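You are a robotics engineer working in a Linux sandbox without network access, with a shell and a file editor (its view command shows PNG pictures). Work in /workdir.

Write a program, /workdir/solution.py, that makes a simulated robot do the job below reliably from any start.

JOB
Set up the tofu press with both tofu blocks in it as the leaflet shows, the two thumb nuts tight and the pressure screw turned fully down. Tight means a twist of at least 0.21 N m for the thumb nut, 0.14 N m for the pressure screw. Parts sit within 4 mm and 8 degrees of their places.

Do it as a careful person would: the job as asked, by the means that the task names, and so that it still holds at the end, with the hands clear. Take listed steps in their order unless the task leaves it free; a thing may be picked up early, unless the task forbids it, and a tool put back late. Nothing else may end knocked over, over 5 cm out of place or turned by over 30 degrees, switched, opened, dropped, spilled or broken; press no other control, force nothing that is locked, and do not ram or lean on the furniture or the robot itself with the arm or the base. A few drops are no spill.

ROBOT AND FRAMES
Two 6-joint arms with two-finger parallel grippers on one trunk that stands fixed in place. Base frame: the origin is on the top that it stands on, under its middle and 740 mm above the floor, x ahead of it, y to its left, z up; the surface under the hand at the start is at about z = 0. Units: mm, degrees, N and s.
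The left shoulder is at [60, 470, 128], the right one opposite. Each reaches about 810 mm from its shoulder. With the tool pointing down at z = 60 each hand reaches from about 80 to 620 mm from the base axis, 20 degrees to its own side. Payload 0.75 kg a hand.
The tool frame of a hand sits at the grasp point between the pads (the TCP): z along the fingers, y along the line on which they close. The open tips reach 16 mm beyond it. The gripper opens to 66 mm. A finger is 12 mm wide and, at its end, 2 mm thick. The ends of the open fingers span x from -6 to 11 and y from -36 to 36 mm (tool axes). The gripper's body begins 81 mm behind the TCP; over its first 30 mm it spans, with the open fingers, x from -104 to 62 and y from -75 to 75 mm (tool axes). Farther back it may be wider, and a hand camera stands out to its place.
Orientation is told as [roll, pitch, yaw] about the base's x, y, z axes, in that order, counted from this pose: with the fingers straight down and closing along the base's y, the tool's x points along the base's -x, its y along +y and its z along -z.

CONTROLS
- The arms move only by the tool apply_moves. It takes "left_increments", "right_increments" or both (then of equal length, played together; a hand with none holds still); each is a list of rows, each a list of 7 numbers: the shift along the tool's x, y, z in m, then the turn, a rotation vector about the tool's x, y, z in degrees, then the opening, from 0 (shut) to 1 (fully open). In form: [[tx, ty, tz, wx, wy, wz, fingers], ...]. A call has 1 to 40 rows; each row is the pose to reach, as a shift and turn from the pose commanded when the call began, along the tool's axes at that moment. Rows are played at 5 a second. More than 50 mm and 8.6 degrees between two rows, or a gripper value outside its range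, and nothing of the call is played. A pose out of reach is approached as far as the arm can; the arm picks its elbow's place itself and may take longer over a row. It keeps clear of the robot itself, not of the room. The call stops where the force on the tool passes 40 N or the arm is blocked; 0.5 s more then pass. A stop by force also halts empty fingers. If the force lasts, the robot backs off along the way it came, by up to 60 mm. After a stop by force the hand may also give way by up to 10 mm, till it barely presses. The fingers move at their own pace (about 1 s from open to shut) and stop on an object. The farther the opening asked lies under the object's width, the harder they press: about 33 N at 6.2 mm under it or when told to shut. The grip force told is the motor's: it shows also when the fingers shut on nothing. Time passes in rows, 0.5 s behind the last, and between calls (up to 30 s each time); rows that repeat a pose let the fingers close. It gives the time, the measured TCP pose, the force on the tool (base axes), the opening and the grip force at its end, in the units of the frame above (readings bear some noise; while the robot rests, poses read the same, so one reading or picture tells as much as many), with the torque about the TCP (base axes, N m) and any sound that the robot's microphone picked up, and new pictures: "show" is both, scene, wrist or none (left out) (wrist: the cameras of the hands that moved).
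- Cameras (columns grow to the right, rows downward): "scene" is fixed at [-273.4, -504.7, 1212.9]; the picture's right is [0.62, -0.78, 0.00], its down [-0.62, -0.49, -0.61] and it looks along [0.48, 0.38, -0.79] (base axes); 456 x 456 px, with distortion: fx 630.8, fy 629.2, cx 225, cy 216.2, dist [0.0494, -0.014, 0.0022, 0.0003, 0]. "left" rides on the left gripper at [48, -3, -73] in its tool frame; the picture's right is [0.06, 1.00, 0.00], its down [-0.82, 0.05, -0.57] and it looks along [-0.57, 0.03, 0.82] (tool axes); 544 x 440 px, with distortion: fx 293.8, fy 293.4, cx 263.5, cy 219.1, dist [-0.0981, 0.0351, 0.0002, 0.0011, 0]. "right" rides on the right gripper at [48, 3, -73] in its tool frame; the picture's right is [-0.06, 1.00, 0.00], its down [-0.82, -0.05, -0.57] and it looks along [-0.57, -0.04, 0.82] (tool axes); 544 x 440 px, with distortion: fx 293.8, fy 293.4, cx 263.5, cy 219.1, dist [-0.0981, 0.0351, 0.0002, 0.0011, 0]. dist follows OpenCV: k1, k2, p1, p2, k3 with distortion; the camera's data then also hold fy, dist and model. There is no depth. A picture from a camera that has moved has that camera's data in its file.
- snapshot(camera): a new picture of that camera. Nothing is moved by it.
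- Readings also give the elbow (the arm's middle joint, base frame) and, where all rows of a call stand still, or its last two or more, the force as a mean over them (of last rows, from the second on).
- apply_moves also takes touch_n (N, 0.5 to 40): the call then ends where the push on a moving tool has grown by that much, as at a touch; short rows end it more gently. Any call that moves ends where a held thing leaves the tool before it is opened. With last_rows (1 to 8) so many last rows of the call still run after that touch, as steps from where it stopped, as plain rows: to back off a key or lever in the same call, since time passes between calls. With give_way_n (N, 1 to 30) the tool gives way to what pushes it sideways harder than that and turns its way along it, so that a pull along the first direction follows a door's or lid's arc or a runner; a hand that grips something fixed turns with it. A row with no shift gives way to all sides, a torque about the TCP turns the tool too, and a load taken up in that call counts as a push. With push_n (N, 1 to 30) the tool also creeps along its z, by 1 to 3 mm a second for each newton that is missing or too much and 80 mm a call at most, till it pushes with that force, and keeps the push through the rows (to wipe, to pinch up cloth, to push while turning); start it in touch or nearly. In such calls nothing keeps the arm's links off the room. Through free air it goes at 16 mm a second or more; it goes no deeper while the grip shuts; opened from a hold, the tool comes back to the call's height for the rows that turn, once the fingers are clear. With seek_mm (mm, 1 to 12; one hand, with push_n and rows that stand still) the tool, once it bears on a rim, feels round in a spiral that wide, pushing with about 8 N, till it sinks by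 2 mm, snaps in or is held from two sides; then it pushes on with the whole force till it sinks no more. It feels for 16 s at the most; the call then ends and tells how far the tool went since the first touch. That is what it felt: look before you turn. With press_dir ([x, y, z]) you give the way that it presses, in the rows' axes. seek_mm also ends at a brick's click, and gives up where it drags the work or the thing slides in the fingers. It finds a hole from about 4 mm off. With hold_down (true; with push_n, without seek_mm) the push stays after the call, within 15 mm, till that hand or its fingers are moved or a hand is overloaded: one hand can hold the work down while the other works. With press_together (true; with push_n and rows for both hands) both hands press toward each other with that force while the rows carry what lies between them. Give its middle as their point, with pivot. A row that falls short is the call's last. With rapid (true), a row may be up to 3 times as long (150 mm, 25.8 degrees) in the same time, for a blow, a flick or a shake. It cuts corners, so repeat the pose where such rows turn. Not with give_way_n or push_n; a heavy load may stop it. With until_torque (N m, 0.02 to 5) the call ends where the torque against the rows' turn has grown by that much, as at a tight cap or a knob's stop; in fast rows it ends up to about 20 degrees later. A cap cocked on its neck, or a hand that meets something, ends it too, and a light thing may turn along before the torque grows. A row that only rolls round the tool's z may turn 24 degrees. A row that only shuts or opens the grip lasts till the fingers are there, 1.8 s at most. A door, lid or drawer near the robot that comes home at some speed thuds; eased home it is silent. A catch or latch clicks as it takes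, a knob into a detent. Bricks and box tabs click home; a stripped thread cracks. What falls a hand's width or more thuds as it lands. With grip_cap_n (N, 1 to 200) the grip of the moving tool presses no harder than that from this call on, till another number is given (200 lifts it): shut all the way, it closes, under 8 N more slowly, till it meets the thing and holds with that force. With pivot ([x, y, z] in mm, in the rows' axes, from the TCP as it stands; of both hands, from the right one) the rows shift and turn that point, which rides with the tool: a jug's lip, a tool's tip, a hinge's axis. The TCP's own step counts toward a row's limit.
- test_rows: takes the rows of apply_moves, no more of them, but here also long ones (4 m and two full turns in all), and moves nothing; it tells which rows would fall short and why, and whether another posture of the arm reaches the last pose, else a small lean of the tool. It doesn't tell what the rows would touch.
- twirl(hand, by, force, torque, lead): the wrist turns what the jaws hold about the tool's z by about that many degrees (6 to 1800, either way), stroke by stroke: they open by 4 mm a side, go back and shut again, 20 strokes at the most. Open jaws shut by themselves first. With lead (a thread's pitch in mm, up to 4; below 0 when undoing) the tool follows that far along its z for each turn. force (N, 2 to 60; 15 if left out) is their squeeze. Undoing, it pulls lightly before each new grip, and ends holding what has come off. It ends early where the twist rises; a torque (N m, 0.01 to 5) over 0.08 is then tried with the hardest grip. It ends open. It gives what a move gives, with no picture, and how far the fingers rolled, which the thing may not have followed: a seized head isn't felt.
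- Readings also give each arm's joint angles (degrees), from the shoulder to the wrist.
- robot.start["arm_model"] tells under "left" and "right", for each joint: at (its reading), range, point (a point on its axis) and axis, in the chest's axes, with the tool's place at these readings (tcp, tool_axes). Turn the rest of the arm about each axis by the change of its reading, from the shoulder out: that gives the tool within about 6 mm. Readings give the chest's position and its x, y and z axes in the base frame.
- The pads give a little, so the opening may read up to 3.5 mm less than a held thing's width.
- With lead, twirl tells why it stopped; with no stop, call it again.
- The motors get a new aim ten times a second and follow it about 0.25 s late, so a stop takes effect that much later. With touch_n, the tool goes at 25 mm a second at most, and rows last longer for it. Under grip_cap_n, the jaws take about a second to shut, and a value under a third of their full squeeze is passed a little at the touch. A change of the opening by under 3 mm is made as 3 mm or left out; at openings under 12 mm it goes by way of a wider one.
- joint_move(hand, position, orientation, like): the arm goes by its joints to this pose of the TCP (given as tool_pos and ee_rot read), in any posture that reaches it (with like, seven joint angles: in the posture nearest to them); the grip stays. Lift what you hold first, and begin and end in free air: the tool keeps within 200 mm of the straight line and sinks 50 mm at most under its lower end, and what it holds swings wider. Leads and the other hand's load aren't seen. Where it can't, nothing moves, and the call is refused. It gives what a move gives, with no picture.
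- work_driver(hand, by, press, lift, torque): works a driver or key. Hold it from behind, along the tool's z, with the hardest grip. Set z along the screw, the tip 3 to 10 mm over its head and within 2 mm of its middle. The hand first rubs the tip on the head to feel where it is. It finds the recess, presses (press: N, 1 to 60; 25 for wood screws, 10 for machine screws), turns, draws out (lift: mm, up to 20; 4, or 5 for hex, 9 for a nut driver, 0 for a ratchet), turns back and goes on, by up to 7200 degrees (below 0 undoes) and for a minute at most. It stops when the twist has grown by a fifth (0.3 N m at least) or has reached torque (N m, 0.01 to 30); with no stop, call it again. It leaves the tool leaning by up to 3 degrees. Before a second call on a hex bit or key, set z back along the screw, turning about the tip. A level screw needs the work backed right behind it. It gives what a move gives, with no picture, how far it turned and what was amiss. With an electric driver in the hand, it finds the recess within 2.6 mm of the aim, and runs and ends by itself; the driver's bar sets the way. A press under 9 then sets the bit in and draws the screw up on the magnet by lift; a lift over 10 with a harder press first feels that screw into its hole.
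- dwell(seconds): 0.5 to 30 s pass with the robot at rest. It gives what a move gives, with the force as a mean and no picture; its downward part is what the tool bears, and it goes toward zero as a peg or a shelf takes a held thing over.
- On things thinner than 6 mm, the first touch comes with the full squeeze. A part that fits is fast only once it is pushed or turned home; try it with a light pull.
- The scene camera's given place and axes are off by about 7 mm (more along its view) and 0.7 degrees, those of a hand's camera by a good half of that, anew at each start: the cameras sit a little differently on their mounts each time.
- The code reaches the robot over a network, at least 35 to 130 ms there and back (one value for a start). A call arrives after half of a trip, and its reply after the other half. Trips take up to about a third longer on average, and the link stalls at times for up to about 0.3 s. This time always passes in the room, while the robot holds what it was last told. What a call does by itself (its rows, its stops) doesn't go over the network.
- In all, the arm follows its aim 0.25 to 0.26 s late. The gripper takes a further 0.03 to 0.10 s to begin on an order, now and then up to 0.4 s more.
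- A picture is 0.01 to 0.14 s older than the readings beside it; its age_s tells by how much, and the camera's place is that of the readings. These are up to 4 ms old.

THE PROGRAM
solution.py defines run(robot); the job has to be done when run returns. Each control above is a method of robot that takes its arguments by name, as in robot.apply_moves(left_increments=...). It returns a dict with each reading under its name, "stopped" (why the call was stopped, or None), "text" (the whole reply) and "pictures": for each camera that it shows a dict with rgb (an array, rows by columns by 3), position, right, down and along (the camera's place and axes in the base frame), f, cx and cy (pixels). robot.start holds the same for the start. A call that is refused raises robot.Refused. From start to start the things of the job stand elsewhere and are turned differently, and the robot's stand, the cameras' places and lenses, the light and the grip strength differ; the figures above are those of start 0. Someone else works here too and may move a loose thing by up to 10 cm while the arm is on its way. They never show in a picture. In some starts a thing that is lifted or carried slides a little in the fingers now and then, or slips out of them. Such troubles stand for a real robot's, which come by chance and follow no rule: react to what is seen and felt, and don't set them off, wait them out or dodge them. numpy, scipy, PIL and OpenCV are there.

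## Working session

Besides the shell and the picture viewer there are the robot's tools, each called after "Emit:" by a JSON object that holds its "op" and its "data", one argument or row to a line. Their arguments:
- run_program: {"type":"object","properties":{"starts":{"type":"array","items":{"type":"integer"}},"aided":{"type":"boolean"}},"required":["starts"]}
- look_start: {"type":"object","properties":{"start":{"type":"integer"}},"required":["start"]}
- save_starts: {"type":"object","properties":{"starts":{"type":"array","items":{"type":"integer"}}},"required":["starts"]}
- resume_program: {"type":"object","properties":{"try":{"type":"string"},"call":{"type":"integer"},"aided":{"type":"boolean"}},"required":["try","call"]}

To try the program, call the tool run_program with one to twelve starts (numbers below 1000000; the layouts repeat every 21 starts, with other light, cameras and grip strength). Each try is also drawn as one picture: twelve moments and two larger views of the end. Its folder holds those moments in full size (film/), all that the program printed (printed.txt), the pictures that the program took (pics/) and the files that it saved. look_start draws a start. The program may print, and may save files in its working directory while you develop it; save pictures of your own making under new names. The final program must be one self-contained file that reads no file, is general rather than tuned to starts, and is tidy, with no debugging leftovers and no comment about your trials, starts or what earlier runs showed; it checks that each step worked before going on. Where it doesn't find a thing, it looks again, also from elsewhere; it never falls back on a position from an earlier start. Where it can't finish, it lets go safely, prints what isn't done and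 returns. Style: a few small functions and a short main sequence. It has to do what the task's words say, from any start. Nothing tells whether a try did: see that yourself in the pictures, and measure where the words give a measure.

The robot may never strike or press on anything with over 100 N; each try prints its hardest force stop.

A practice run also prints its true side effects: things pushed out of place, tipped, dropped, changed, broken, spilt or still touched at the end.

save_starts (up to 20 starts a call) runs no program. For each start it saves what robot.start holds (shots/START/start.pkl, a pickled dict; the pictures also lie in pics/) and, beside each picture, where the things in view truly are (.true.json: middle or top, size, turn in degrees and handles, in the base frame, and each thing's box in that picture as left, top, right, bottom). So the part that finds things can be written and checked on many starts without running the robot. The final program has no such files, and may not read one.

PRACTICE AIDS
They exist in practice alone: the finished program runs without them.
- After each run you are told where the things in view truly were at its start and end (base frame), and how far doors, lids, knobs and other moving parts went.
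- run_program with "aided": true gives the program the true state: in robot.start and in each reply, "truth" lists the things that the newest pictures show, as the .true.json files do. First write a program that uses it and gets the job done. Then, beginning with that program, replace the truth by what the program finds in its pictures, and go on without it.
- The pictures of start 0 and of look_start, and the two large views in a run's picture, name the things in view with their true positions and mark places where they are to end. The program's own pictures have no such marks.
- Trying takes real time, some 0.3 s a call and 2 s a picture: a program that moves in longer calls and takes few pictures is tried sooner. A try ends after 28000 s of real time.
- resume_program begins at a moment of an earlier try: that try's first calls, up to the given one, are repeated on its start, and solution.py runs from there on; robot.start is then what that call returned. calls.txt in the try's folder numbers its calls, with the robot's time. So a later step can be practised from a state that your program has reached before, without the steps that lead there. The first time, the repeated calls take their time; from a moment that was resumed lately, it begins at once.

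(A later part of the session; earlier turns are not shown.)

```bash
cd /workdir; ls; ls runs | tail -40; wc -l src/*; cat src/a_geometry.py src/b_vision.py
```

```text
__pycache__
dev
pics
runs
shots
solution.py
src
start0
006_start0
006_start2
007_start0
007_start1
007_start2
007_start3
007_start4
007_start5
007_start6
007_start7
007_start8
007_start9
008_start0
009_start0
010_start0
011_start0
012_start0
013_start0
014_start0
014_start1
014_start2
015_start0
016_start0
016_start1
017_start0
017_start1
018_start1
019_start1
020_start1
021_start1
022_start1
023_start1
024_start1
025_start1
026_start1
027_start1
028_start1
029_start1
030_start1
031_start1
  199 src/a_geometry.py
  283 src/b_vision.py
  206 src/c_arm.py
  330 src/d_skills.py
  169 src/e_job.py
 1187 total
"""Sets up the tofu press: pan, mold, tofu, plate, bar, washers, nuts, screw.

The wrist cameras match the edges of known shapes; one Kalman filter holds the
poses of the parts together with the errors of the arms. Units: mm, degrees, N.
"""
from collections import namedtuple
from functools import lru_cache
from itertools import product

import cv2
import numpy as np
from numpy.linalg import inv, norm
from scipy.spatial.transform import Rotation

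RANDOM = np.random.default_rng(1)
ORIGIN, UP = np.zeros(3), np.array([0, 0, 1.])


# ---------------------------------------------------------------- geometry

def twist(x=0., y=0., z=0., rx=0., ry=0., rz=0.):
    """The pose with this shift and this rotation vector."""
    pose = np.eye(4)
    pose[:3, :3] = cv2.Rodrigues(np.radians([rx, ry, rz], dtype=float))[0]
    pose[:3, 3] = x, y, z
    return pose


def twists(vectors):
    poses = np.tile(np.eye(4), (len(vectors), 1, 1))
    poses[:, :3, :3] = Rotation.from_rotvec(vectors[:, 3:], degrees=True).as_matrix()
    poses[:, :3, 3] = vectors[:, :3]
    return poses


def between(a, b):
    """Shift and rotation vector that lead from pose a to pose b, in a's axes."""
    step = inv(a) @ b
    return np.r_[step[:3, 3], Rotation.from_matrix(step[:3, :3]).as_rotvec(degrees=True)]


def apply(pose, points):
    return points @ pose[..., :3, :3].swapaxes(-1, -2) + (
        pose[:3, 3] if pose.ndim == 2 else pose[:, None, :3, 3])


def unit(vectors):
    return vectors / np.maximum(norm(vectors, axis=-1, keepdims=True), 1e-9)


def heading(vector):
    return np.degrees(np.arctan2(vector[1], vector[0]))


def tilt(pose):
    return np.degrees(np.arccos(min(pose[2, 2], 1.)))


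def rect(length, width, x=0., y=0.):
    return np.array([[-1, -1], [1, -1], [1, 1], [-1, 1]]) * [length / 2, width / 2] + [x, y]


def ring(diameter, x=0., corners=20):
    angles = np.arange(corners) * 2 * np.pi / corners
    return np.c_[np.cos(angles), np.sin(angles)] * diameter / 2 + [x, 0]


Prism = namedtuple('Prism', 'outline low high shine', defaults=[0])
Rim = namedtuple('Rim', 'outline height shine', defaults=[0])
Sight = namedtuple('Sight', 'points tangents doubts spots colour')


def walls(length, width, thick, low, high):
    ends = [rect(thick, width, x=s * (length - thick) / 2) for s in (1, -1)]
    sides = [rect(length - 2 * thick, thick, y=s * (width - thick) / 2) for s in (1, -1)]
    return [Prism(outline, low, high) for outline in ends + sides]


def sides_of(outline):
    """Start, end and outward normal of each side of an outline."""
    ahead = np.roll(outline, -1, 0)
    return outline, ahead, unit(np.cross(np.c_[ahead - outline, np.zeros(len(outline))], UP))


class Shape:
    """A body of upright prisms with rims drawn on it.

    Shine is 1 for what looks brighter than its surroundings and -1 for what looks darker.
    Rounding grows the prisms by that radius; blur is how far the seen edges stray.
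    """

    def __init__(self, prisms, rims=(), colour=None, rounding=0., blur=.12, outlined=True):
        edges, self.solids = [], []
        for outline, low, high, shine in prisms:
            _, ahead, sides = sides_of(outline)
            self.solids.append(np.r_[np.c_[sides, (sides[:, :2] * outline).sum(1)],
                                     [[0, 0, 1, high], [0, 0, -1, -low]]])
            for a, b, side, last in zip(outline, ahead, sides, np.roll(sides, 1, 0)):
                edges += [([*a, high], [*b, high], side, UP, side, shine),
                          ([*a, low], [*b, low], side, -UP, -UP, min(shine, 0)),
                          ([*a, low], [*a, high], side, last, 0 * UP, min(shine, 0))]
        plain = len(edges)
        edges += [([*a, height], [*b, height], UP, UP, shine * side, 0)
                  for outline, height, shine in rims for a, b, side in zip(*sides_of(outline))]
        starts, ends, first, second, shades, shines = map(np.array, zip(*edges))
        counts = np.ceil(norm(ends - starts, axis=1) / 4).astype(int)
        edge = np.repeat(np.arange(len(edges)), counts)
        along = np.concatenate([(np.arange(n) + .5) / n for n in counts])
        points = starts[edge] + (ends - starts)[edge] * along[:, None]
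        touched = sum((points @ s[:, :3].T - s[:, 3]).max(1) < .05 for s in self.solids)
        keep = (touched < 2) & outlined | (edge >= plain)
        self.points, edge = points[keep], edge[keep]
        self.tangents, self.faces = unit(ends - starts)[edge], (first[edge], second[edge])
        self.shades, self.shines = shades[edge], shines[edge]
        self.creased = ((first * second).sum(1)[edge] < .6) & (not rounding) | (edge >= plain)
        self.radius = norm(self.points[:, :2], axis=1).max()
        outline, _, high, _ = prisms[0]
        spots = np.r_[outline, (outline + np.roll(outline, 1, 0)) / 2][::len(outline) // 4]
        self.spots = np.c_[np.r_[.55 * spots, .8 * spots], np.full(2 * len(spots), high)]
        self.colour, self.rounding, self.blur = colour, rounding, blur

    def hides(self, eye, points):
        hidden = np.zeros(len(points), bool)
        for solid in self.solids:
            slope = (points - eye) @ solid[:, :3].T
            cut = solid[:, 3] + .7 * self.rounding - .15 - solid[:, :3] @ eye
            cut = cut / np.where(slope == 0, 1e-9, slope)
            hidden |= (np.where(slope < 0, cut, 0).max(1, initial=0)
                       < np.where(slope >= 0, cut, 1).min(1, initial=1))
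        return hidden

    def distance(self, points):
        return min((points @ s[:, :3].T - s[:, 3]).max(1).min() for s in self.solids) - self.rounding

    def seen_from(self, pose, covers=()):
        """What a camera sees of the body at this pose in it, among other (shape, pose) pairs.

        The tangents run so that the brighter side is the same for all; doubt 1 means either side.
        """
        eye, spots = inv(pose)[:3, 3], self.spots
        a, b = (((eye - self.points) * face).sum(1) > 0 for face in self.faces)
        across = unit(np.cross(self.points - eye, self.tangents))
        outward = np.sign((across * sum(self.faces)).sum(1))
        darker = np.where(a == b, (across * self.shades).sum(1), outward * self.shines)
        points = self.points + self.rounding * outward[:, None] * across
        index = np.flatnonzero((a != b) | (a & b & self.creased))
        index = index[~self.hides(eye, points[index])]
        for shape, where in covers:
            eye, into = inv(where)[:3, 3], inv(where) @ pose
            index = index[~shape.hides(eye, apply(into, points[index]))]
            spots = spots[~shape.hides(eye, apply(into, spots))]
        tangents = self.tangents * np.where(darker < 0, -1, 1)[:, None]
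        return Sight(points[index], tangents[index], np.where(darker, .15, 1)[index], spots, self.colour)


# ---------------------------------------------------------------- the parts

POST, SHOULDER, STUD_TOP, BED = 92., 112.5, 141., 21.6
PAN_FLOOR, MOLD_FLOOR = 4.4, 8.

# A colour is the mean and the spread of log green, log red/green and log blue/green.
BASE = Shape(
    [Prism(rect(230, 130), 3, BED, -1)]
    + [prism for s in (1, -1) for prism in (
        Prism(ring(15, s * POST), BED, SHOULDER), Prism(ring(8, s * POST, 14), SHOULDER, STUD_TOP - 1.3),
        Prism(rect(69, 4.7, y=s * 45.6), BED, BED + 9, 1),
        Prism(rect(4.7, 43, x=s * 67.6), BED, BED + 9, 1))],
    colour=[[4.84, .01, -.03], [.2, .05, .06]])
PAN = Shape([Prism(rect(123, 79), 0, 2)] + walls(127.5, 83.5, 2, 0, 19.3),
            [Rim(rect(125.7, 81.7), 19.6, 1), Rim(rect(123.2, 79.2), 19.6, -1), Rim(rect(120.5, 76), 3.6, 1)],
            colour=[[5.44, .02, -.04], [.25, .04, .05]], blur=.3, outlined=False)
MOLD = Shape(
    [Prism(rect(105, 61), 0, MOLD_FLOOR)] + walls(114, 70, 4.5, 0, 22) + walls(114, 70, 4.5, 22, 62)[:2]
    + [Prism(rect(length, 4.5, x, s * 32.75), 22, 62)
       for s in (1, -1) for x, length in ((0, 28), (45.25, 14.5), (-45.25, 14.5))],
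    [Rim(rect(104.8, 60.8), MOLD_FLOOR, 1)], colour=[[4.94, -.2, -.23], [.3, .07, .1]])
PLATE = Shape([Prism(rect(101, 57.5), .3, 9.6), Prism(ring(25.1), 9.6, 29.6)],
              colour=[[5.22, .17, -.31], [.25, .04, .07]], blur=.25)
BAR = Shape([Prism(rect(216.2, 32), 0, 16.2)],
            [Rim(ring(9.6, POST), 16.2, -1), Rim(ring(9.6, -POST), 16.2, -1), Rim(ring(20.2), 16.4),
             Rim(ring(13.2), 16.4, -1)], colour=[[4.76, .23, -.28], [.25, .08, .13]])
WASHER = Shape([Prism(ring(24), 0, 4, 1)], [Rim(ring(8.8), 4, -1)],
               colour=[[5.4, .03, -.07], [.25, .04, .06]])
NUT = Shape([Prism(ring(30.1, corners=12), 0, 16)], [Rim(ring(8.7), 16, -1)],
            colour=[[5., .21, -.9], [.35, .11, .35]])
SCREW = Shape([Prism(ring(39), -7.5, 7.5, -1), Prism(ring(16), -14.5, -7.5), Prism(ring(9.5), -49, -14.5)],
              colour=[[4.03, .09, -.16], [.35, .09, .11]], blur=.5)
HOLDER = Shape([Prism(rect(44.4, 44.4), 0, 26)], [Rim(ring(14.9), 26, -1)],
               colour=[[4.9, .26, -.58], [.3, .07, .13]], blur=.25)


@lru_cache(None)
def tofu_shape(width):
    return Shape([Prism(rect(43.7, width - 5.3), 2.5, 37.7, 1)],
                 colour=[[5.5, .03, -.1], [.2, .04, .06]], rounding=2.5, blur=.3)


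TOFU = tofu_shape(55)
RESTS = {None: twist(z=4), BASE: twist(), WASHER: twist(z=13), SCREW: twist(z=22, ry=82)}

# ---------------------------------------------------------------- pictures

TIP = 16.6
FINGER = np.array([[13.8, 16, -15.4], [7.4, 1.9, 16.6], [7.4, 0, 16.6],
                   [-2.4, -.1, 16.6], [-17.8, 4.2, -25.4]])


class View:
    """One picture of a wrist camera; poses are counted in the camera's axes."""

    def __init__(self, picture):
        self.image = (picture['rgb'].astype(np.float32) / 255) ** 2.2
        self.logs = np.log(cv2.GaussianBlur(picture['rgb'].astype(np.float32), (0, 0), .8) + 12)
        self.focal = np.array([picture['f'], picture.get('fy', picture['f'])])
        self.centre = np.array([picture['cx'], picture['cy']])
        self.lens = picture['dist']
        self.free = np.pad(np.ones(np.subtract(self.image.shape[:2], 8), np.uint8), 4)
        self.edge_maps = lru_cache(None)(self.edge_maps)

    def pixels(self, points):
        depth = np.maximum(points[..., 2], 1e-3)
        x, y = points[..., 0] / depth, points[..., 1] / depth
        r = np.minimum(x * x + y * y, 4)
        k1, k2, p1, p2, k3 = self.lens
        scale = 1 + r * (k1 + r * (k2 + r * k3)) + 2 * (p1 * y + p2 * x)
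        return np.stack([x * scale + p2 * r, y * scale + p1 * r], -1) * self.focal + self.centre

    def cells(self, points):
        pixels = np.clip(self.pixels(points) + .5, 0, np.subtract(self.free.shape[::-1], 1))
        return pixels[..., 1].astype(int), pixels[..., 0].astype(int)

    def mask_fingers(self, mount, opening):
        corners = np.r_[[FINGER[0] + [0, 70, 0]], FINGER, [1.6 * FINGER[4] - .6 * FINGER[3]]]
        outline = np.concatenate([np.linspace(a, b, 6) for a, b in zip(corners, corners[1:])])
        for side in (1, -1):
            pixels = self.pixels(apply(inv(mount), (outline + [0, opening / 2, 0]) * [1, side, 1]))
            pixels = np.r_[pixels, [[pixels[-1, 0], 2000], [pixels[0, 0], 2000]]].astype(np.int32)
            cv2.fillPoly(self.free, [pixels], 0)
            cv2.polylines(self.free, [pixels], True, 0, 7)

    def edge_maps(self, reach):
        """For sixteen directions, how surely such an edge runs within reach of each pixel."""
        if reach:
            disc = cv2.getStructuringElement(cv2.MORPH_ELLIPSE, (2 * reach + 1,) * 2)
            return np.array([cv2.dilate(one, disc) for one in self.edge_maps(0)])
        mean = self.logs.mean(2, keepdims=True)
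        vivid = mean + 2.5 * (self.logs - mean)
        gx, gy = (cv2.Sobel(vivid, -1, *order, scale=1 / 8) for order in ((1, 0), (0, 1)))
        ways = 1j * gx - gy
        doubled, rising = (ways ** 2).mean(2), ways.mean(2)
        sure = self.free / (abs(doubled) + .025 ** 2) / (abs(doubled) + 1e-9)
        turns = np.exp(-1j * np.pi / 8 * np.arange(16)).astype(np.complex64)
        return np.uint8([255 * sure * np.maximum((doubled * turn ** 2).real, 0) ** 2
                         * ((rising * turn).real > 0) for turn in turns])

    def likeness(self, shape, poses):
        """How well the picture has the shape's colour at each of these poses, 0 to 1."""
        cells = self.cells(apply(poses, shape.spots))
        red, green, blue = np.moveaxis(self.logs[cells], -1, 0)
        off = (np.stack([green, red - green, blue - green], -1) - shape.colour[0]) / shape.colour[1]
        free = self.free[cells]
        return ((free / (1 + (off ** 2).sum(-1) / 6)).sum(1) + .45) / (free.sum(1) + .75)

    def rate(self, sight, poses, reach, samples=150):
        """How well edges and colour fit the sight at each of these poses, 0 to 1."""
        thinned = slice(None, None, len(sight.points) // samples + 1)
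        points = apply(poses, sight.points[thinned])
        ahead = sight.tangents[thinned] @ poses[:, :3, :3].swapaxes(1, 2)
        way = ahead[..., :2] * points[..., 2:] - points[..., :2] * ahead[..., 2:]
        bins = np.rint(np.arctan2(way[..., 1], way[..., 0]) * 8 / np.pi).astype(int)
        cells, maps = self.cells(points), self.edge_maps(reach)
        edges = np.maximum(maps[(bins % 16, *cells)], maps[((bins + 8) % 16, *cells)] * sight.doubts[thinned])
        free = self.free[cells]
        count = .85 * free.sum(1) + .15 * free.shape[1] + 1
        return .7 * (edges * free).sum(1) / 255 / count + .3 * self.likeness(sight, poses)

    def polish(self, shape, pose, spread, covers=()):
        """The best rating and pose near this pose; spread is a covariance of the search."""
        root = np.linalg.cholesky(spread + 1e-6 * np.eye(6)).T
        blur = np.sqrt(np.trace(spread[:3, :3])) * self.focal[0] / norm(pose[:3, 3]) / 3
        best = np.zeros(6)
        for scale in (1, .5, .25, .15, .08):
            steps = best + RANDOM.normal(size=(300, 6)) * scale * (np.arange(300) > 0)[:, None]
            sight = shape.seen_from(pose @ twist(*best @ root), covers)
            ratings = self.rate(sight, pose @ twists(steps @ root), int(min(blur * scale, 6)))
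            best = steps[(ratings - .003 * (steps ** 2).sum(1)).argmax()]
        pose = pose @ twist(*best @ root)
        return self.rate(shape.seen_from(pose, covers), pose[None], 1)[0], pose

    def edge_offsets(self, pixels, normals, doubts, reach):
        """Distance along each normal to the nearest clear edge, and that edge's contrast."""
        steps = np.arange(-reach - 1, reach + 1.01, .5)
        line = pixels[:, None] + steps[:, None] * normals[:, None]
        profile = sum(cv2.remap(self.image, np.float32(line + k * normals[:, None, ::-1] * [1, -1]),
                                None, cv2.INTER_CUBIC, borderMode=cv2.BORDER_REPLICATE)
                      for k in (-1, 0, 1))
        change = profile[:, 2:] - profile[:, :-2]
        slope = norm(change, axis=2) * np.where(change.sum(2) > 0, 1, doubts[:, None] ** 2)
        before, peak, after, steps = slope[:, :-2], slope[:, 1:-1], slope[:, 2:], steps[2:-2]
        contrast = peak / (norm(profile[:, 2:-2], axis=2) + .1) * ((peak >= before) & (peak > after))
        best = (np.sqrt(contrast) * np.exp(-(steps / reach) ** 2)).argmax(1)
        before, peak, after, contrast = (a[np.arange(len(best)), best]
                                         for a in (before, peak, after, contrast))
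        fine = (before - after) / np.minimum(before - 2 * peak + after, -1e-9)
        return steps[best] + np.clip(fine, -1, 1) / 4, contrast

    def fit(self, edges, blur, pose, expected, spread, reaches=(4, 3, 3, 3)):
        """Draws edges (points, tangents, doubts) onto those of the picture, starting at pose.

        Gives the pose, the edges' information matrix and gradient there, and the share that fits.
        """
        (points, tangents, doubts), stiffness = edges, inv(spread)
        noise = np.hypot(.3, blur * self.focal[0] / apply(pose, points)[:, 2])
        for reach in reaches:
            pixels = self.pixels(apply(pose, points))
            normals = unit(self.pixels(apply(pose, points + .1 * tangents)) - pixels)[:, ::-1] * [1, -1]
            offsets, contrast = self.edge_offsets(pixels, normals, doubts, reach)
            moved = self.pixels(apply(pose @ twists(.01 * np.eye(6)), points))
            slopes = ((moved - pixels) * normals).sum(-1).T / .01
            clear = np.minimum(contrast / .08, 1) ** 2
            step, pull = np.zeros(6), stiffness @ between(pose, expected)
            for width in np.linspace(reach / 2, 0, 5):
                weights = clear / (1 + ((offsets - slopes @ step) / (noise + width)) ** 2)
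                weighted = slopes.T * weights / noise ** 2 / (1 + weights.sum() / 20)
                step = np.linalg.solve(weighted @ slopes + stiffness, weighted @ offsets + pull)
            pose, offsets = pose @ twist(*step), offsets - slopes @ step
        return pose, weighted @ slopes, weighted @ offsets, np.mean(clear * (abs(offsets) < noise + .7))

    def find_mount(self, given, opening):
        """The camera's true place on the hand, from the outline of the open fingers."""
        pieces = [(np.linspace(.92 * FINGER[a] + .08 * FINGER[b], FINGER[b], 10), FINGER[b] - FINGER[a])
                  for a, b in ((1, 0), (3, 4))]
        pieces.append((np.linspace(FINGER[2], FINGER[3], 7)[1:-1], FINGER[3] - FINGER[2]))
        points = np.concatenate([line for line, _ in pieces]) + [0, opening / 2, 0]
        tangents = unit(np.concatenate([0 * line + way for line, way in pieces]))
        points, tangents = (np.r_[a, a * [1, -1, 1]] for a in (points, tangents))
        shifts = np.array(list(product(range(-10, 11), range(-10, 11), range(-20, 21, 2))))
        placed = apply(inv(given), points) + shifts[:, None]
        outward = np.cross(placed.mean(0), tangents @ given[:3, :3])
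        outward *= np.repeat([1, -1, -1, -1, 1, 1], [10, 10, 5] * 2)[:, None]
        inner, outer = (self.logs.mean(2)[self.cells(placed + s * .8 * unit(outward))] for s in (-1, 1))
        best = shifts[abs(np.clip(outer - inner, -.5, .5).sum(1)).argmax()]
        spread = np.diag(np.repeat([5., .2], 3) ** 2)
        edges = points, tangents, np.ones(len(points))
        return inv(self.fit(edges, .05, twist(*best) @ inv(given), inv(given), spread, (6, 3, 2))[0])


# ---------------------------------------------------------------- what is known

HELD = (2.5, .5, 2.5, 2, 4, 2)
LYING = {None: (4, 4, 1.5, .3, .3, 5), BASE: (4, 4, .2, .1, .1, 4), SCREW: (3, 3, 2.5, 7, 7, 7)}


class Belief:
    """A Kalman filter over the small errors of the arms and of the parts' poses."""

    def __init__(self):
        self.mean, self.spread, self.parts = np.zeros(0), np.zeros((0, 0)), []

    def add(self, sigmas):
        index = len(self.mean) + np.arange(len(sigmas))
        self.mean, self.spread = np.pad(self.mean, (0, len(index))), np.pad(self.spread, (0, len(index)))
        self.forget(index, sigmas)
        return index

    def forget(self, index, sigmas, keep=0.):
        self.mean[index] *= keep
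        self.spread[index] *= keep
        self.spread[:, index] *= keep
        self.spread[index, index] += (1 - keep ** 2) * np.square(sigmas)

    def slopes(self, function, mean, index):
        """A pose as a function of the errors, and its Jacobian."""
        pose, jacobian = function(mean), np.zeros((6, len(mean)))
        for k in index:
            jacobian[:, k] = between(pose, function(mean + .01 * (np.arange(len(mean)) == k))) / .01
        return pose, jacobian

    def update(self, function, index, measured, information, gradient):
        mean = self.mean
        for _ in range(3):
            pose, jacobian = self.slopes(function, mean, index)
            gain = self.spread @ jacobian.T @ inv(np.eye(6) + information @ jacobian @ self.spread @ jacobian.T)
            off = between(measured, pose) + jacobian @ (self.mean - mean)
            mean = self.mean + gain @ (gradient - information @ off)
        spread = self.spread - gain @ information @ jacobian @ self.spread
        self.mean, self.spread = mean, (spread + spread.T) / 2


class Part:
    """A thing of the job: lying somewhere, held by an arm, or set on another part."""

    def __init__(self, belief, name, shape):
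        self.belief, self.name, self.shape = belief, name, shape
        self.index, self.anchor, self.carrier = belief.add(np.ones(6)), None, None
        belief.parts.append(self)

    def put(self, anchor, sigmas=None, carrier=None, slack=None):
        """Takes anchor as the pose on the carrier; slack is how it may shift there by mishap."""
        self.anchor, self.carrier, held = anchor, carrier, isinstance(carrier, Arm)
        self.pivot = twist(z=TIP - 4) if held else twist(*anchor[:3, 3])
        self.slack = np.array(slack or (HELD if held else LYING.get(self.shape, LYING[None])), float)
        self.belief.forget(self.index, self.slack if sigmas is None else sigmas)

    def loosen(self, share):
        self.belief.spread[self.index, self.index] += (share * self.slack) ** 2

    def indices(self):
        return np.r_[self.index, self.carrier.indices()] if isinstance(self.carrier, Part) else self.index

    def local(self, mean=None):
        errors = (self.belief.mean if mean is None else mean)[self.index]
        return self.pivot @ twist(*errors) @ inv(self.pivot) @ self.anchor

    def pose(self, mean=None):
        return self.carrier.pose(mean) @ self.local(mean) if self.carrier else self.local(mean)

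    def look(self):
        squeezed = self.shape is TOFU and isinstance(self.carrier, Arm)
        return tofu_shape(round(self.carrier.opening)) if squeezed else self.shape


def observe(arm, view, part):
    """Corrects the belief by the part's edges; false if the part isn't about where it was."""
    belief, index, shape = arm.belief, np.r_[arm.index, part.indices()], part.look()
    covers = [(other.look(), inv(arm.camera()) @ other.pose()) for other in belief.parts
              if other.anchor is not None and other is not part]

    def relative(mean):
        return inv(arm.camera(mean)) @ part.pose(mean)

    def match(spread):
        rating, pose = view.polish(shape, expected, 2 * spread, covers)
        sight = shape.seen_from(pose, covers)
        shown = view.free[view.cells(apply(pose, sight.points))] > 0
        if shown.sum() < 10 or rating < .48:
            return 0, rating, shown.sum()
        *found, share = view.fit([values[shown] for values in sight[:3]], shape.blur, pose, expected, spread)
        return share, rating, shown.sum(), *found

    expected, jacobian = belief.slopes(relative, belief.mean, index)
    spread = jacobian @ belief.spread @ jacobian.T + 1e-4 * np.eye(6)
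    slack = 4 * jacobian[:, part.index] * part.slack ** 2 @ jacobian[:, part.index].T
    stayed = match(spread)
    moved = match(spread + slack) if stayed[0] < .9 else stayed
    has_moved = moved[0] + moved[1] > stayed[0] + stayed[1] + .1 + 4 / (moved[2] + 1)
    share, _, _, *found = moved if has_moved else stayed
    part.quality = (has_moved, *stayed[:3], *moved[:3])
    if share < .5:
        return False
    part.loosen(2 * has_moved)
    belief.update(relative, index, *found)
    return True


def search(arm, view, shape, middle, size, allowed):
    """The best rating and pose of a resting shape within size of middle, where allowed."""
    into, rest = inv(arm.camera()), RESTS.get(shape, RESTS[None])
    step = max(2.5, shape.radius / 9)
    grid = np.array(list(product(np.arange(-size, size, step), repeat=2))) + middle[:2]
    near = into @ twists(np.c_[grid, np.zeros((len(grid), 4))]) @ rest
    grid = grid[allowed(grid) & (view.likeness(shape, near) > .22)]
    turns = {WASHER: [0], NUT: range(0, 30, 8), SCREW: range(0, 360, 12)}.get(shape, range(0, 180, 6))
    reach = int(step * view.focal[0] / norm(apply(into, np.r_[middle[:2], 0])) * .6 + .5)
    seeds = []
    for turn in turns:
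        poses = np.tile(twist(rz=turn) @ rest, (len(grid), 1, 1))
        poses[:, :2, 3] += grid
        poses = into @ poses
        poses = poses[view.likeness(shape, poses) > .3]
        if len(poses):
            ratings = view.rate(shape.seen_from(poses[len(poses) // 2]), poses, min(reach, 8), 60)
            seeds += [(ratings[k], poses[k]) for k in np.argsort(-ratings)[:200 // len(turns)]]
    picks = []
    for _, pose in sorted(seeds, key=lambda seed: -seed[0]):
        if all(norm(between(pose, other)) > 4 * step for other in picks) and len(picks) < 8:
            picks.append(pose)
    spread = np.diag(np.square(LYING.get(shape, LYING[None]))) * (step / 5) ** 2
    rating, pose = max((view.polish(shape, pose, spread) for pose in picks),
                       key=lambda found: found[0], default=(0, np.eye(4)))
    return rating, inv(into) @ pose
```

```bash
cd /workdir; cat src/c_arm.py
```

```text
# ---------------------------------------------------------------- the arms

DOWN = twist(ry=180)
LINKS = np.array([[0, 0, 0], [0, 0, 0], [59.55, 0, 300], [0, 0, 200], [0, 0, 100], [0, 0, 104.7]])
AXES = np.eye(3)[[2, 1, 1, 2, 1, 2]]
WRIST, FULL = 199.75, 66.
MASSES = ((1, [10, 0, 200], .8), (2, [0, 0, 130], .32), (3, [0, 0, 60], .41),
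          (4, [0, 0, 40], .12), (5, [-22, 0, 10], .65))
LIMITS = np.array([[-170, -100, 8, -165, 12, -168], [170, 66, 172, 165, 122, 168]])
GIVE = np.array([.49, .16, .25, .5, .3, 1.])
FRICTION = np.array([.22, .58, .34, .06, .06, .27])
STILL = np.array([.015, .02, .025, .05, .04, .08])
STRAY = np.array([.8, .8, 1., .15, .15, .15])


class Failed(Exception):
    """A step didn't work out."""


def pose_of(position, axes):
    pose = np.eye(4)
    pose[:3, :3], pose[:3, 3] = Rotation.from_matrix(axes).as_matrix(), position
    return pose


class Arm:
    """One arm: its kinematics with the errors learnt so far, its motion and its camera."""

    def __init__(self, robot, side, belief):
        self.robot, self.side, self.belief = robot, side, belief
        self.shoulder = np.array([60., 470. if side == 'left' else -470., 128.])
        self.bias = belief.add([.5, .6, .7, 1.5, 1.5, 3, 1, 1, 2])
        self.stray = belief.add(STRAY)
        self.seat = belief.add([.3, .15, .3, .25, .25, .25])
        self.sag = belief.add([.01, .01, .01, 1., 1., .01])
        self.index = np.r_[self.bias, self.stray, self.seat, self.sag]
        self.read(robot.start)
        picture = robot.start['pictures'][side]
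        self.given = inv(self.chain(self.joints)[-1]) @ self.place_of(picture)
        self.mount = View(picture).find_mount(self.given, self.opening)
        self.looked, self.ways, self.held = self.pose(), np.zeros(6), None
        self.command, self.grip = self.lead(self.joints), FULL

    @staticmethod
    def place_of(picture):
        return pose_of(picture['position'], np.c_[picture['right'], picture['down'], picture['along']])

    def chain(self, joints):
        frames = [twist(*self.shoulder)]
        for link, axis, angle in zip(LINKS, AXES, joints):
            frames.append(frames[-1] @ twist(*link, *axis * angle))
        return frames[1:] + [frames[-1] @ twist(z=WRIST - LINKS[5, 2])]

    def solve(self, pose):
        """Joint angles of a pose of the tool."""
        wrist = pose[:3, 3] - WRIST * pose[:3, 2] - self.shoulder
        span, upper, lower = norm(wrist), norm(LINKS[2]), 300.
        slope = np.arccos(wrist[2] / span)
        lift, drop = (np.arccos(np.clip((a * a + span * span - b * b) / (2 * a * span), -1, 1))
                      for a, b in ((upper, lower), (lower, upper)))
        waist, shoulder = np.arctan2(wrist[1], wrist[0]), slope - lift - np.arcsin(LINKS[2, 0] / upper)
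        forearm = Rotation.from_euler('ZY', [waist, slope + drop])
        rolls = (forearm.inv() * Rotation.from_matrix(pose[:3, :3])).as_euler('ZYZ')
        return np.degrees([waist, shoulder, slope + drop - shoulder, *rolls])

    def pose(self, mean=None):
        """Where the tool truly is."""
        mean = self.belief.mean if mean is None else mean
        pose = self.chain(self.joints + mean[self.bias[:6]] + mean[self.sag] * self.load)[-1]
        pose[:3, :3] = twist(*mean[self.stray])[:3, :3] @ pose[:3, :3]
        pose[:3, 3] += mean[self.bias[6:]] + mean[self.stray[:3]]
        return pose

    def camera(self, mean=None):
        mean = self.belief.mean if mean is None else mean
        return self.pose(mean) @ twist(z=TIP) @ twist(*mean[self.seat]) @ twist(z=-TIP) @ self.mount

    def read(self, reply):
        axes = Rotation.from_euler('xyz', reply[self.side + '_ee_rot'], degrees=True).as_matrix()
        self.joints = self.solve(pose_of(reply[self.side + '_tool_pos'], axes @ DOWN[:3, :3]))
        self.opening, self.load = reply[self.side + '_opening'], self.torques(self.joints)

    def look(self):
        picture = self.robot.snapshot(camera=self.side)['pictures'][self.side]
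        self.joints = self.solve(self.place_of(picture) @ inv(self.given))
        way = norm(between(self.looked, self.pose()))
        self.belief.forget(self.stray, STRAY, .98 * np.exp(-way / 500))
        self.looked = self.pose()
        view = View(picture)
        view.mask_fingers(self.mount, self.opening)
        return view

    def aim(self, goal):
        """The joint readings at which the tool is truly at goal."""
        mean, goal = self.belief.mean, goal.copy()
        goal[:3, 3] -= mean[self.bias[6:]] + mean[self.stray[:3]]
        goal[:3, :3] = twist(*mean[self.stray])[:3, :3].T @ goal[:3, :3]
        joints = self.solve(goal) - mean[self.bias[:6]]
        return joints - mean[self.sag] * self.torques(joints)

    def reaches(self, goal, span=592):
        joints = self.aim(goal)
        return (norm(goal[:3, 3] - WRIST * goal[:3, 2] - self.shoulder) < span
                and (LIMITS[0] < joints).all() and (joints < LIMITS[1]).all())

    def torques(self, joints):
        """What the joints bear of the arm's own weight, in N m."""
        frames, torque = np.array(self.chain(joints)), np.zeros(6)
        axes = np.einsum('kij,kj->ki', frames[:6, :3, :3], AXES)
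        for last, at, mass in MASSES:
            levers = apply(frames[last], np.array(at, float)) - frames[:6, :3, 3]
            torque += (levers[:, 1] * axes[:, 0] - levers[:, 0] * axes[:, 1]) * mass * .00981 * (np.arange(6) <= last)
        return torque

    def lead(self, joints):
        """The command that holds these joint angles against weight and friction."""
        return joints + GIVE * self.torques(joints) + FRICTION * self.ways

    def line(self, start, end, step):
        """Joint angles along a straight line of the tool that starts and ends gently."""
        a, b = self.chain(start)[-1], self.chain(end)[-1]
        turns = [self.chain(start + (end - start) * s)[-1] for s in np.linspace(0, 1, 7)]
        turn = max(norm(between(one, two)[3:]) for one, two in zip(turns, turns[1:])) * 6
        rows = int(1 + 1.5 * max(norm(between(a, b)[:3]) / step, turn / 7))
        path = []
        for s in np.linspace(0, 1, rows + 1)[1:]:
            s = s * s * (3 - 2 * s)
            pose = self.chain(start + (end - start) * s)[-1]
            pose[:3, 3] = a[:3, 3] + (b - a)[:3, 3] * s
            path.append(self.solve(pose))
        return path

    def rows(self, commands):
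        origin = self.chain(self.command)[-1]
        return [between(origin, self.chain(row)[-1]) for row in commands]

    def ask(self, control, rows, **options):
        rows = [[*map(float, row / np.repeat([1000, 1], 3)), self.grip / FULL] for row in rows]
        try:
            return control(**{self.side + '_increments': rows}, **options)
        except self.robot.Refused as why:
            raise Failed(f'the {self.side} arm refused to move: {why}')

    def allows(self, goal):
        """Asks the robot whether the arm comes down to goal without meeting its own body."""
        path = [*np.linspace(self.joints, self.aim(twist(z=120) @ goal), 5)[2:], self.aim(goal)]
        return 'fall short' not in self.ask(self.robot.test_rows, self.rows(map(self.lead, path)))['text']

    def play(self, rows, command, **options):
        reply = self.ask(self.robot.apply_moves, rows, **options)
        self.read(reply)
        self.command = self.joints.copy() if reply['stopped'] else command
        if reply['stopped'] and 'torque' not in reply['stopped']:
            raise Failed(f'the {self.side} arm was stopped: {reply["stopped"]}')
        return reply

    def move(self, *goals, step=40., free=True, extra=0.):
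        """Moves through the goals; free says that the tool touches nothing as it starts."""
        if free:
            self.command = self.lead(self.joints)
        path, commands = [self.joints], []
        for goal in goals:
            path += self.line(path[-1], self.aim(goal), step)
        last = self.joints
        for joints in path[1:] + path[-1:]:
            moves = abs(joints - last) > STILL
            self.ways, last = np.where(moves, np.sign(joints - last), self.ways), np.where(moves, joints, last)
            commands.append(self.lead(last) + extra)
        for first in range(0, len(commands), 40):
            batch = commands[first:first + 40]
            self.play(self.rows(batch), batch[-1])

    def glide(self, goal, point=ORIGIN, way=-UP):
        """Brings a point of the tool along way to its goal in short steps; false if it is held up.

        The wrist does the steering, as its joints stick least.
        """
        def miss():
            return apply(goal, point) - apply(self.pose(), point)

        lag = 0.
        while (left := miss() @ way) > 1.2 and lag < 4.5:
            tool, step = self.pose(), max(left / np.ceil(left / 5), 2.2)
            wrist = apply(tool, -WRIST * UP)
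            lever = apply(tool, point) - wrist
            aside = miss() - way * (miss() @ lever) / (way @ lever)
            turn = np.degrees(np.cross(lever, aside)) / (lever @ lever) + tool[:3, 2] * between(tool, goal)[5]
            swung = twist(*wrist, *turn) @ twist(*-wrist) @ tool
            if norm(between(swung, goal)[3:5]) > 1.2 and left > 12:
                swung, aside = twist(*-way * left) @ goal, 0 * aside
            self.move(twist(*way * (step - aside @ way)) @ swung)
            lag = max(lag + step - left + miss() @ way - .5, 0)
            if self.trace: self.trace(left, miss(), between(self.pose(), goal)[3:], lag)
        return left < 2

    def roll(self, angle, step=24., **options):
        """Turns the last joint to this reading."""
        by = angle - self.command[5]
        rows = np.linspace(0, by, int(abs(by) / step) + 2)[1:, None] * np.eye(6)[5]
        self.ways[5] = np.sign(by)
        return self.play(rows, self.command + rows[-1], **options)

    def fingers(self, opening, **options):
        self.grip = float(np.clip(opening, 0, FULL))
        self.play(np.zeros((2, 6)), self.command, **options)
```

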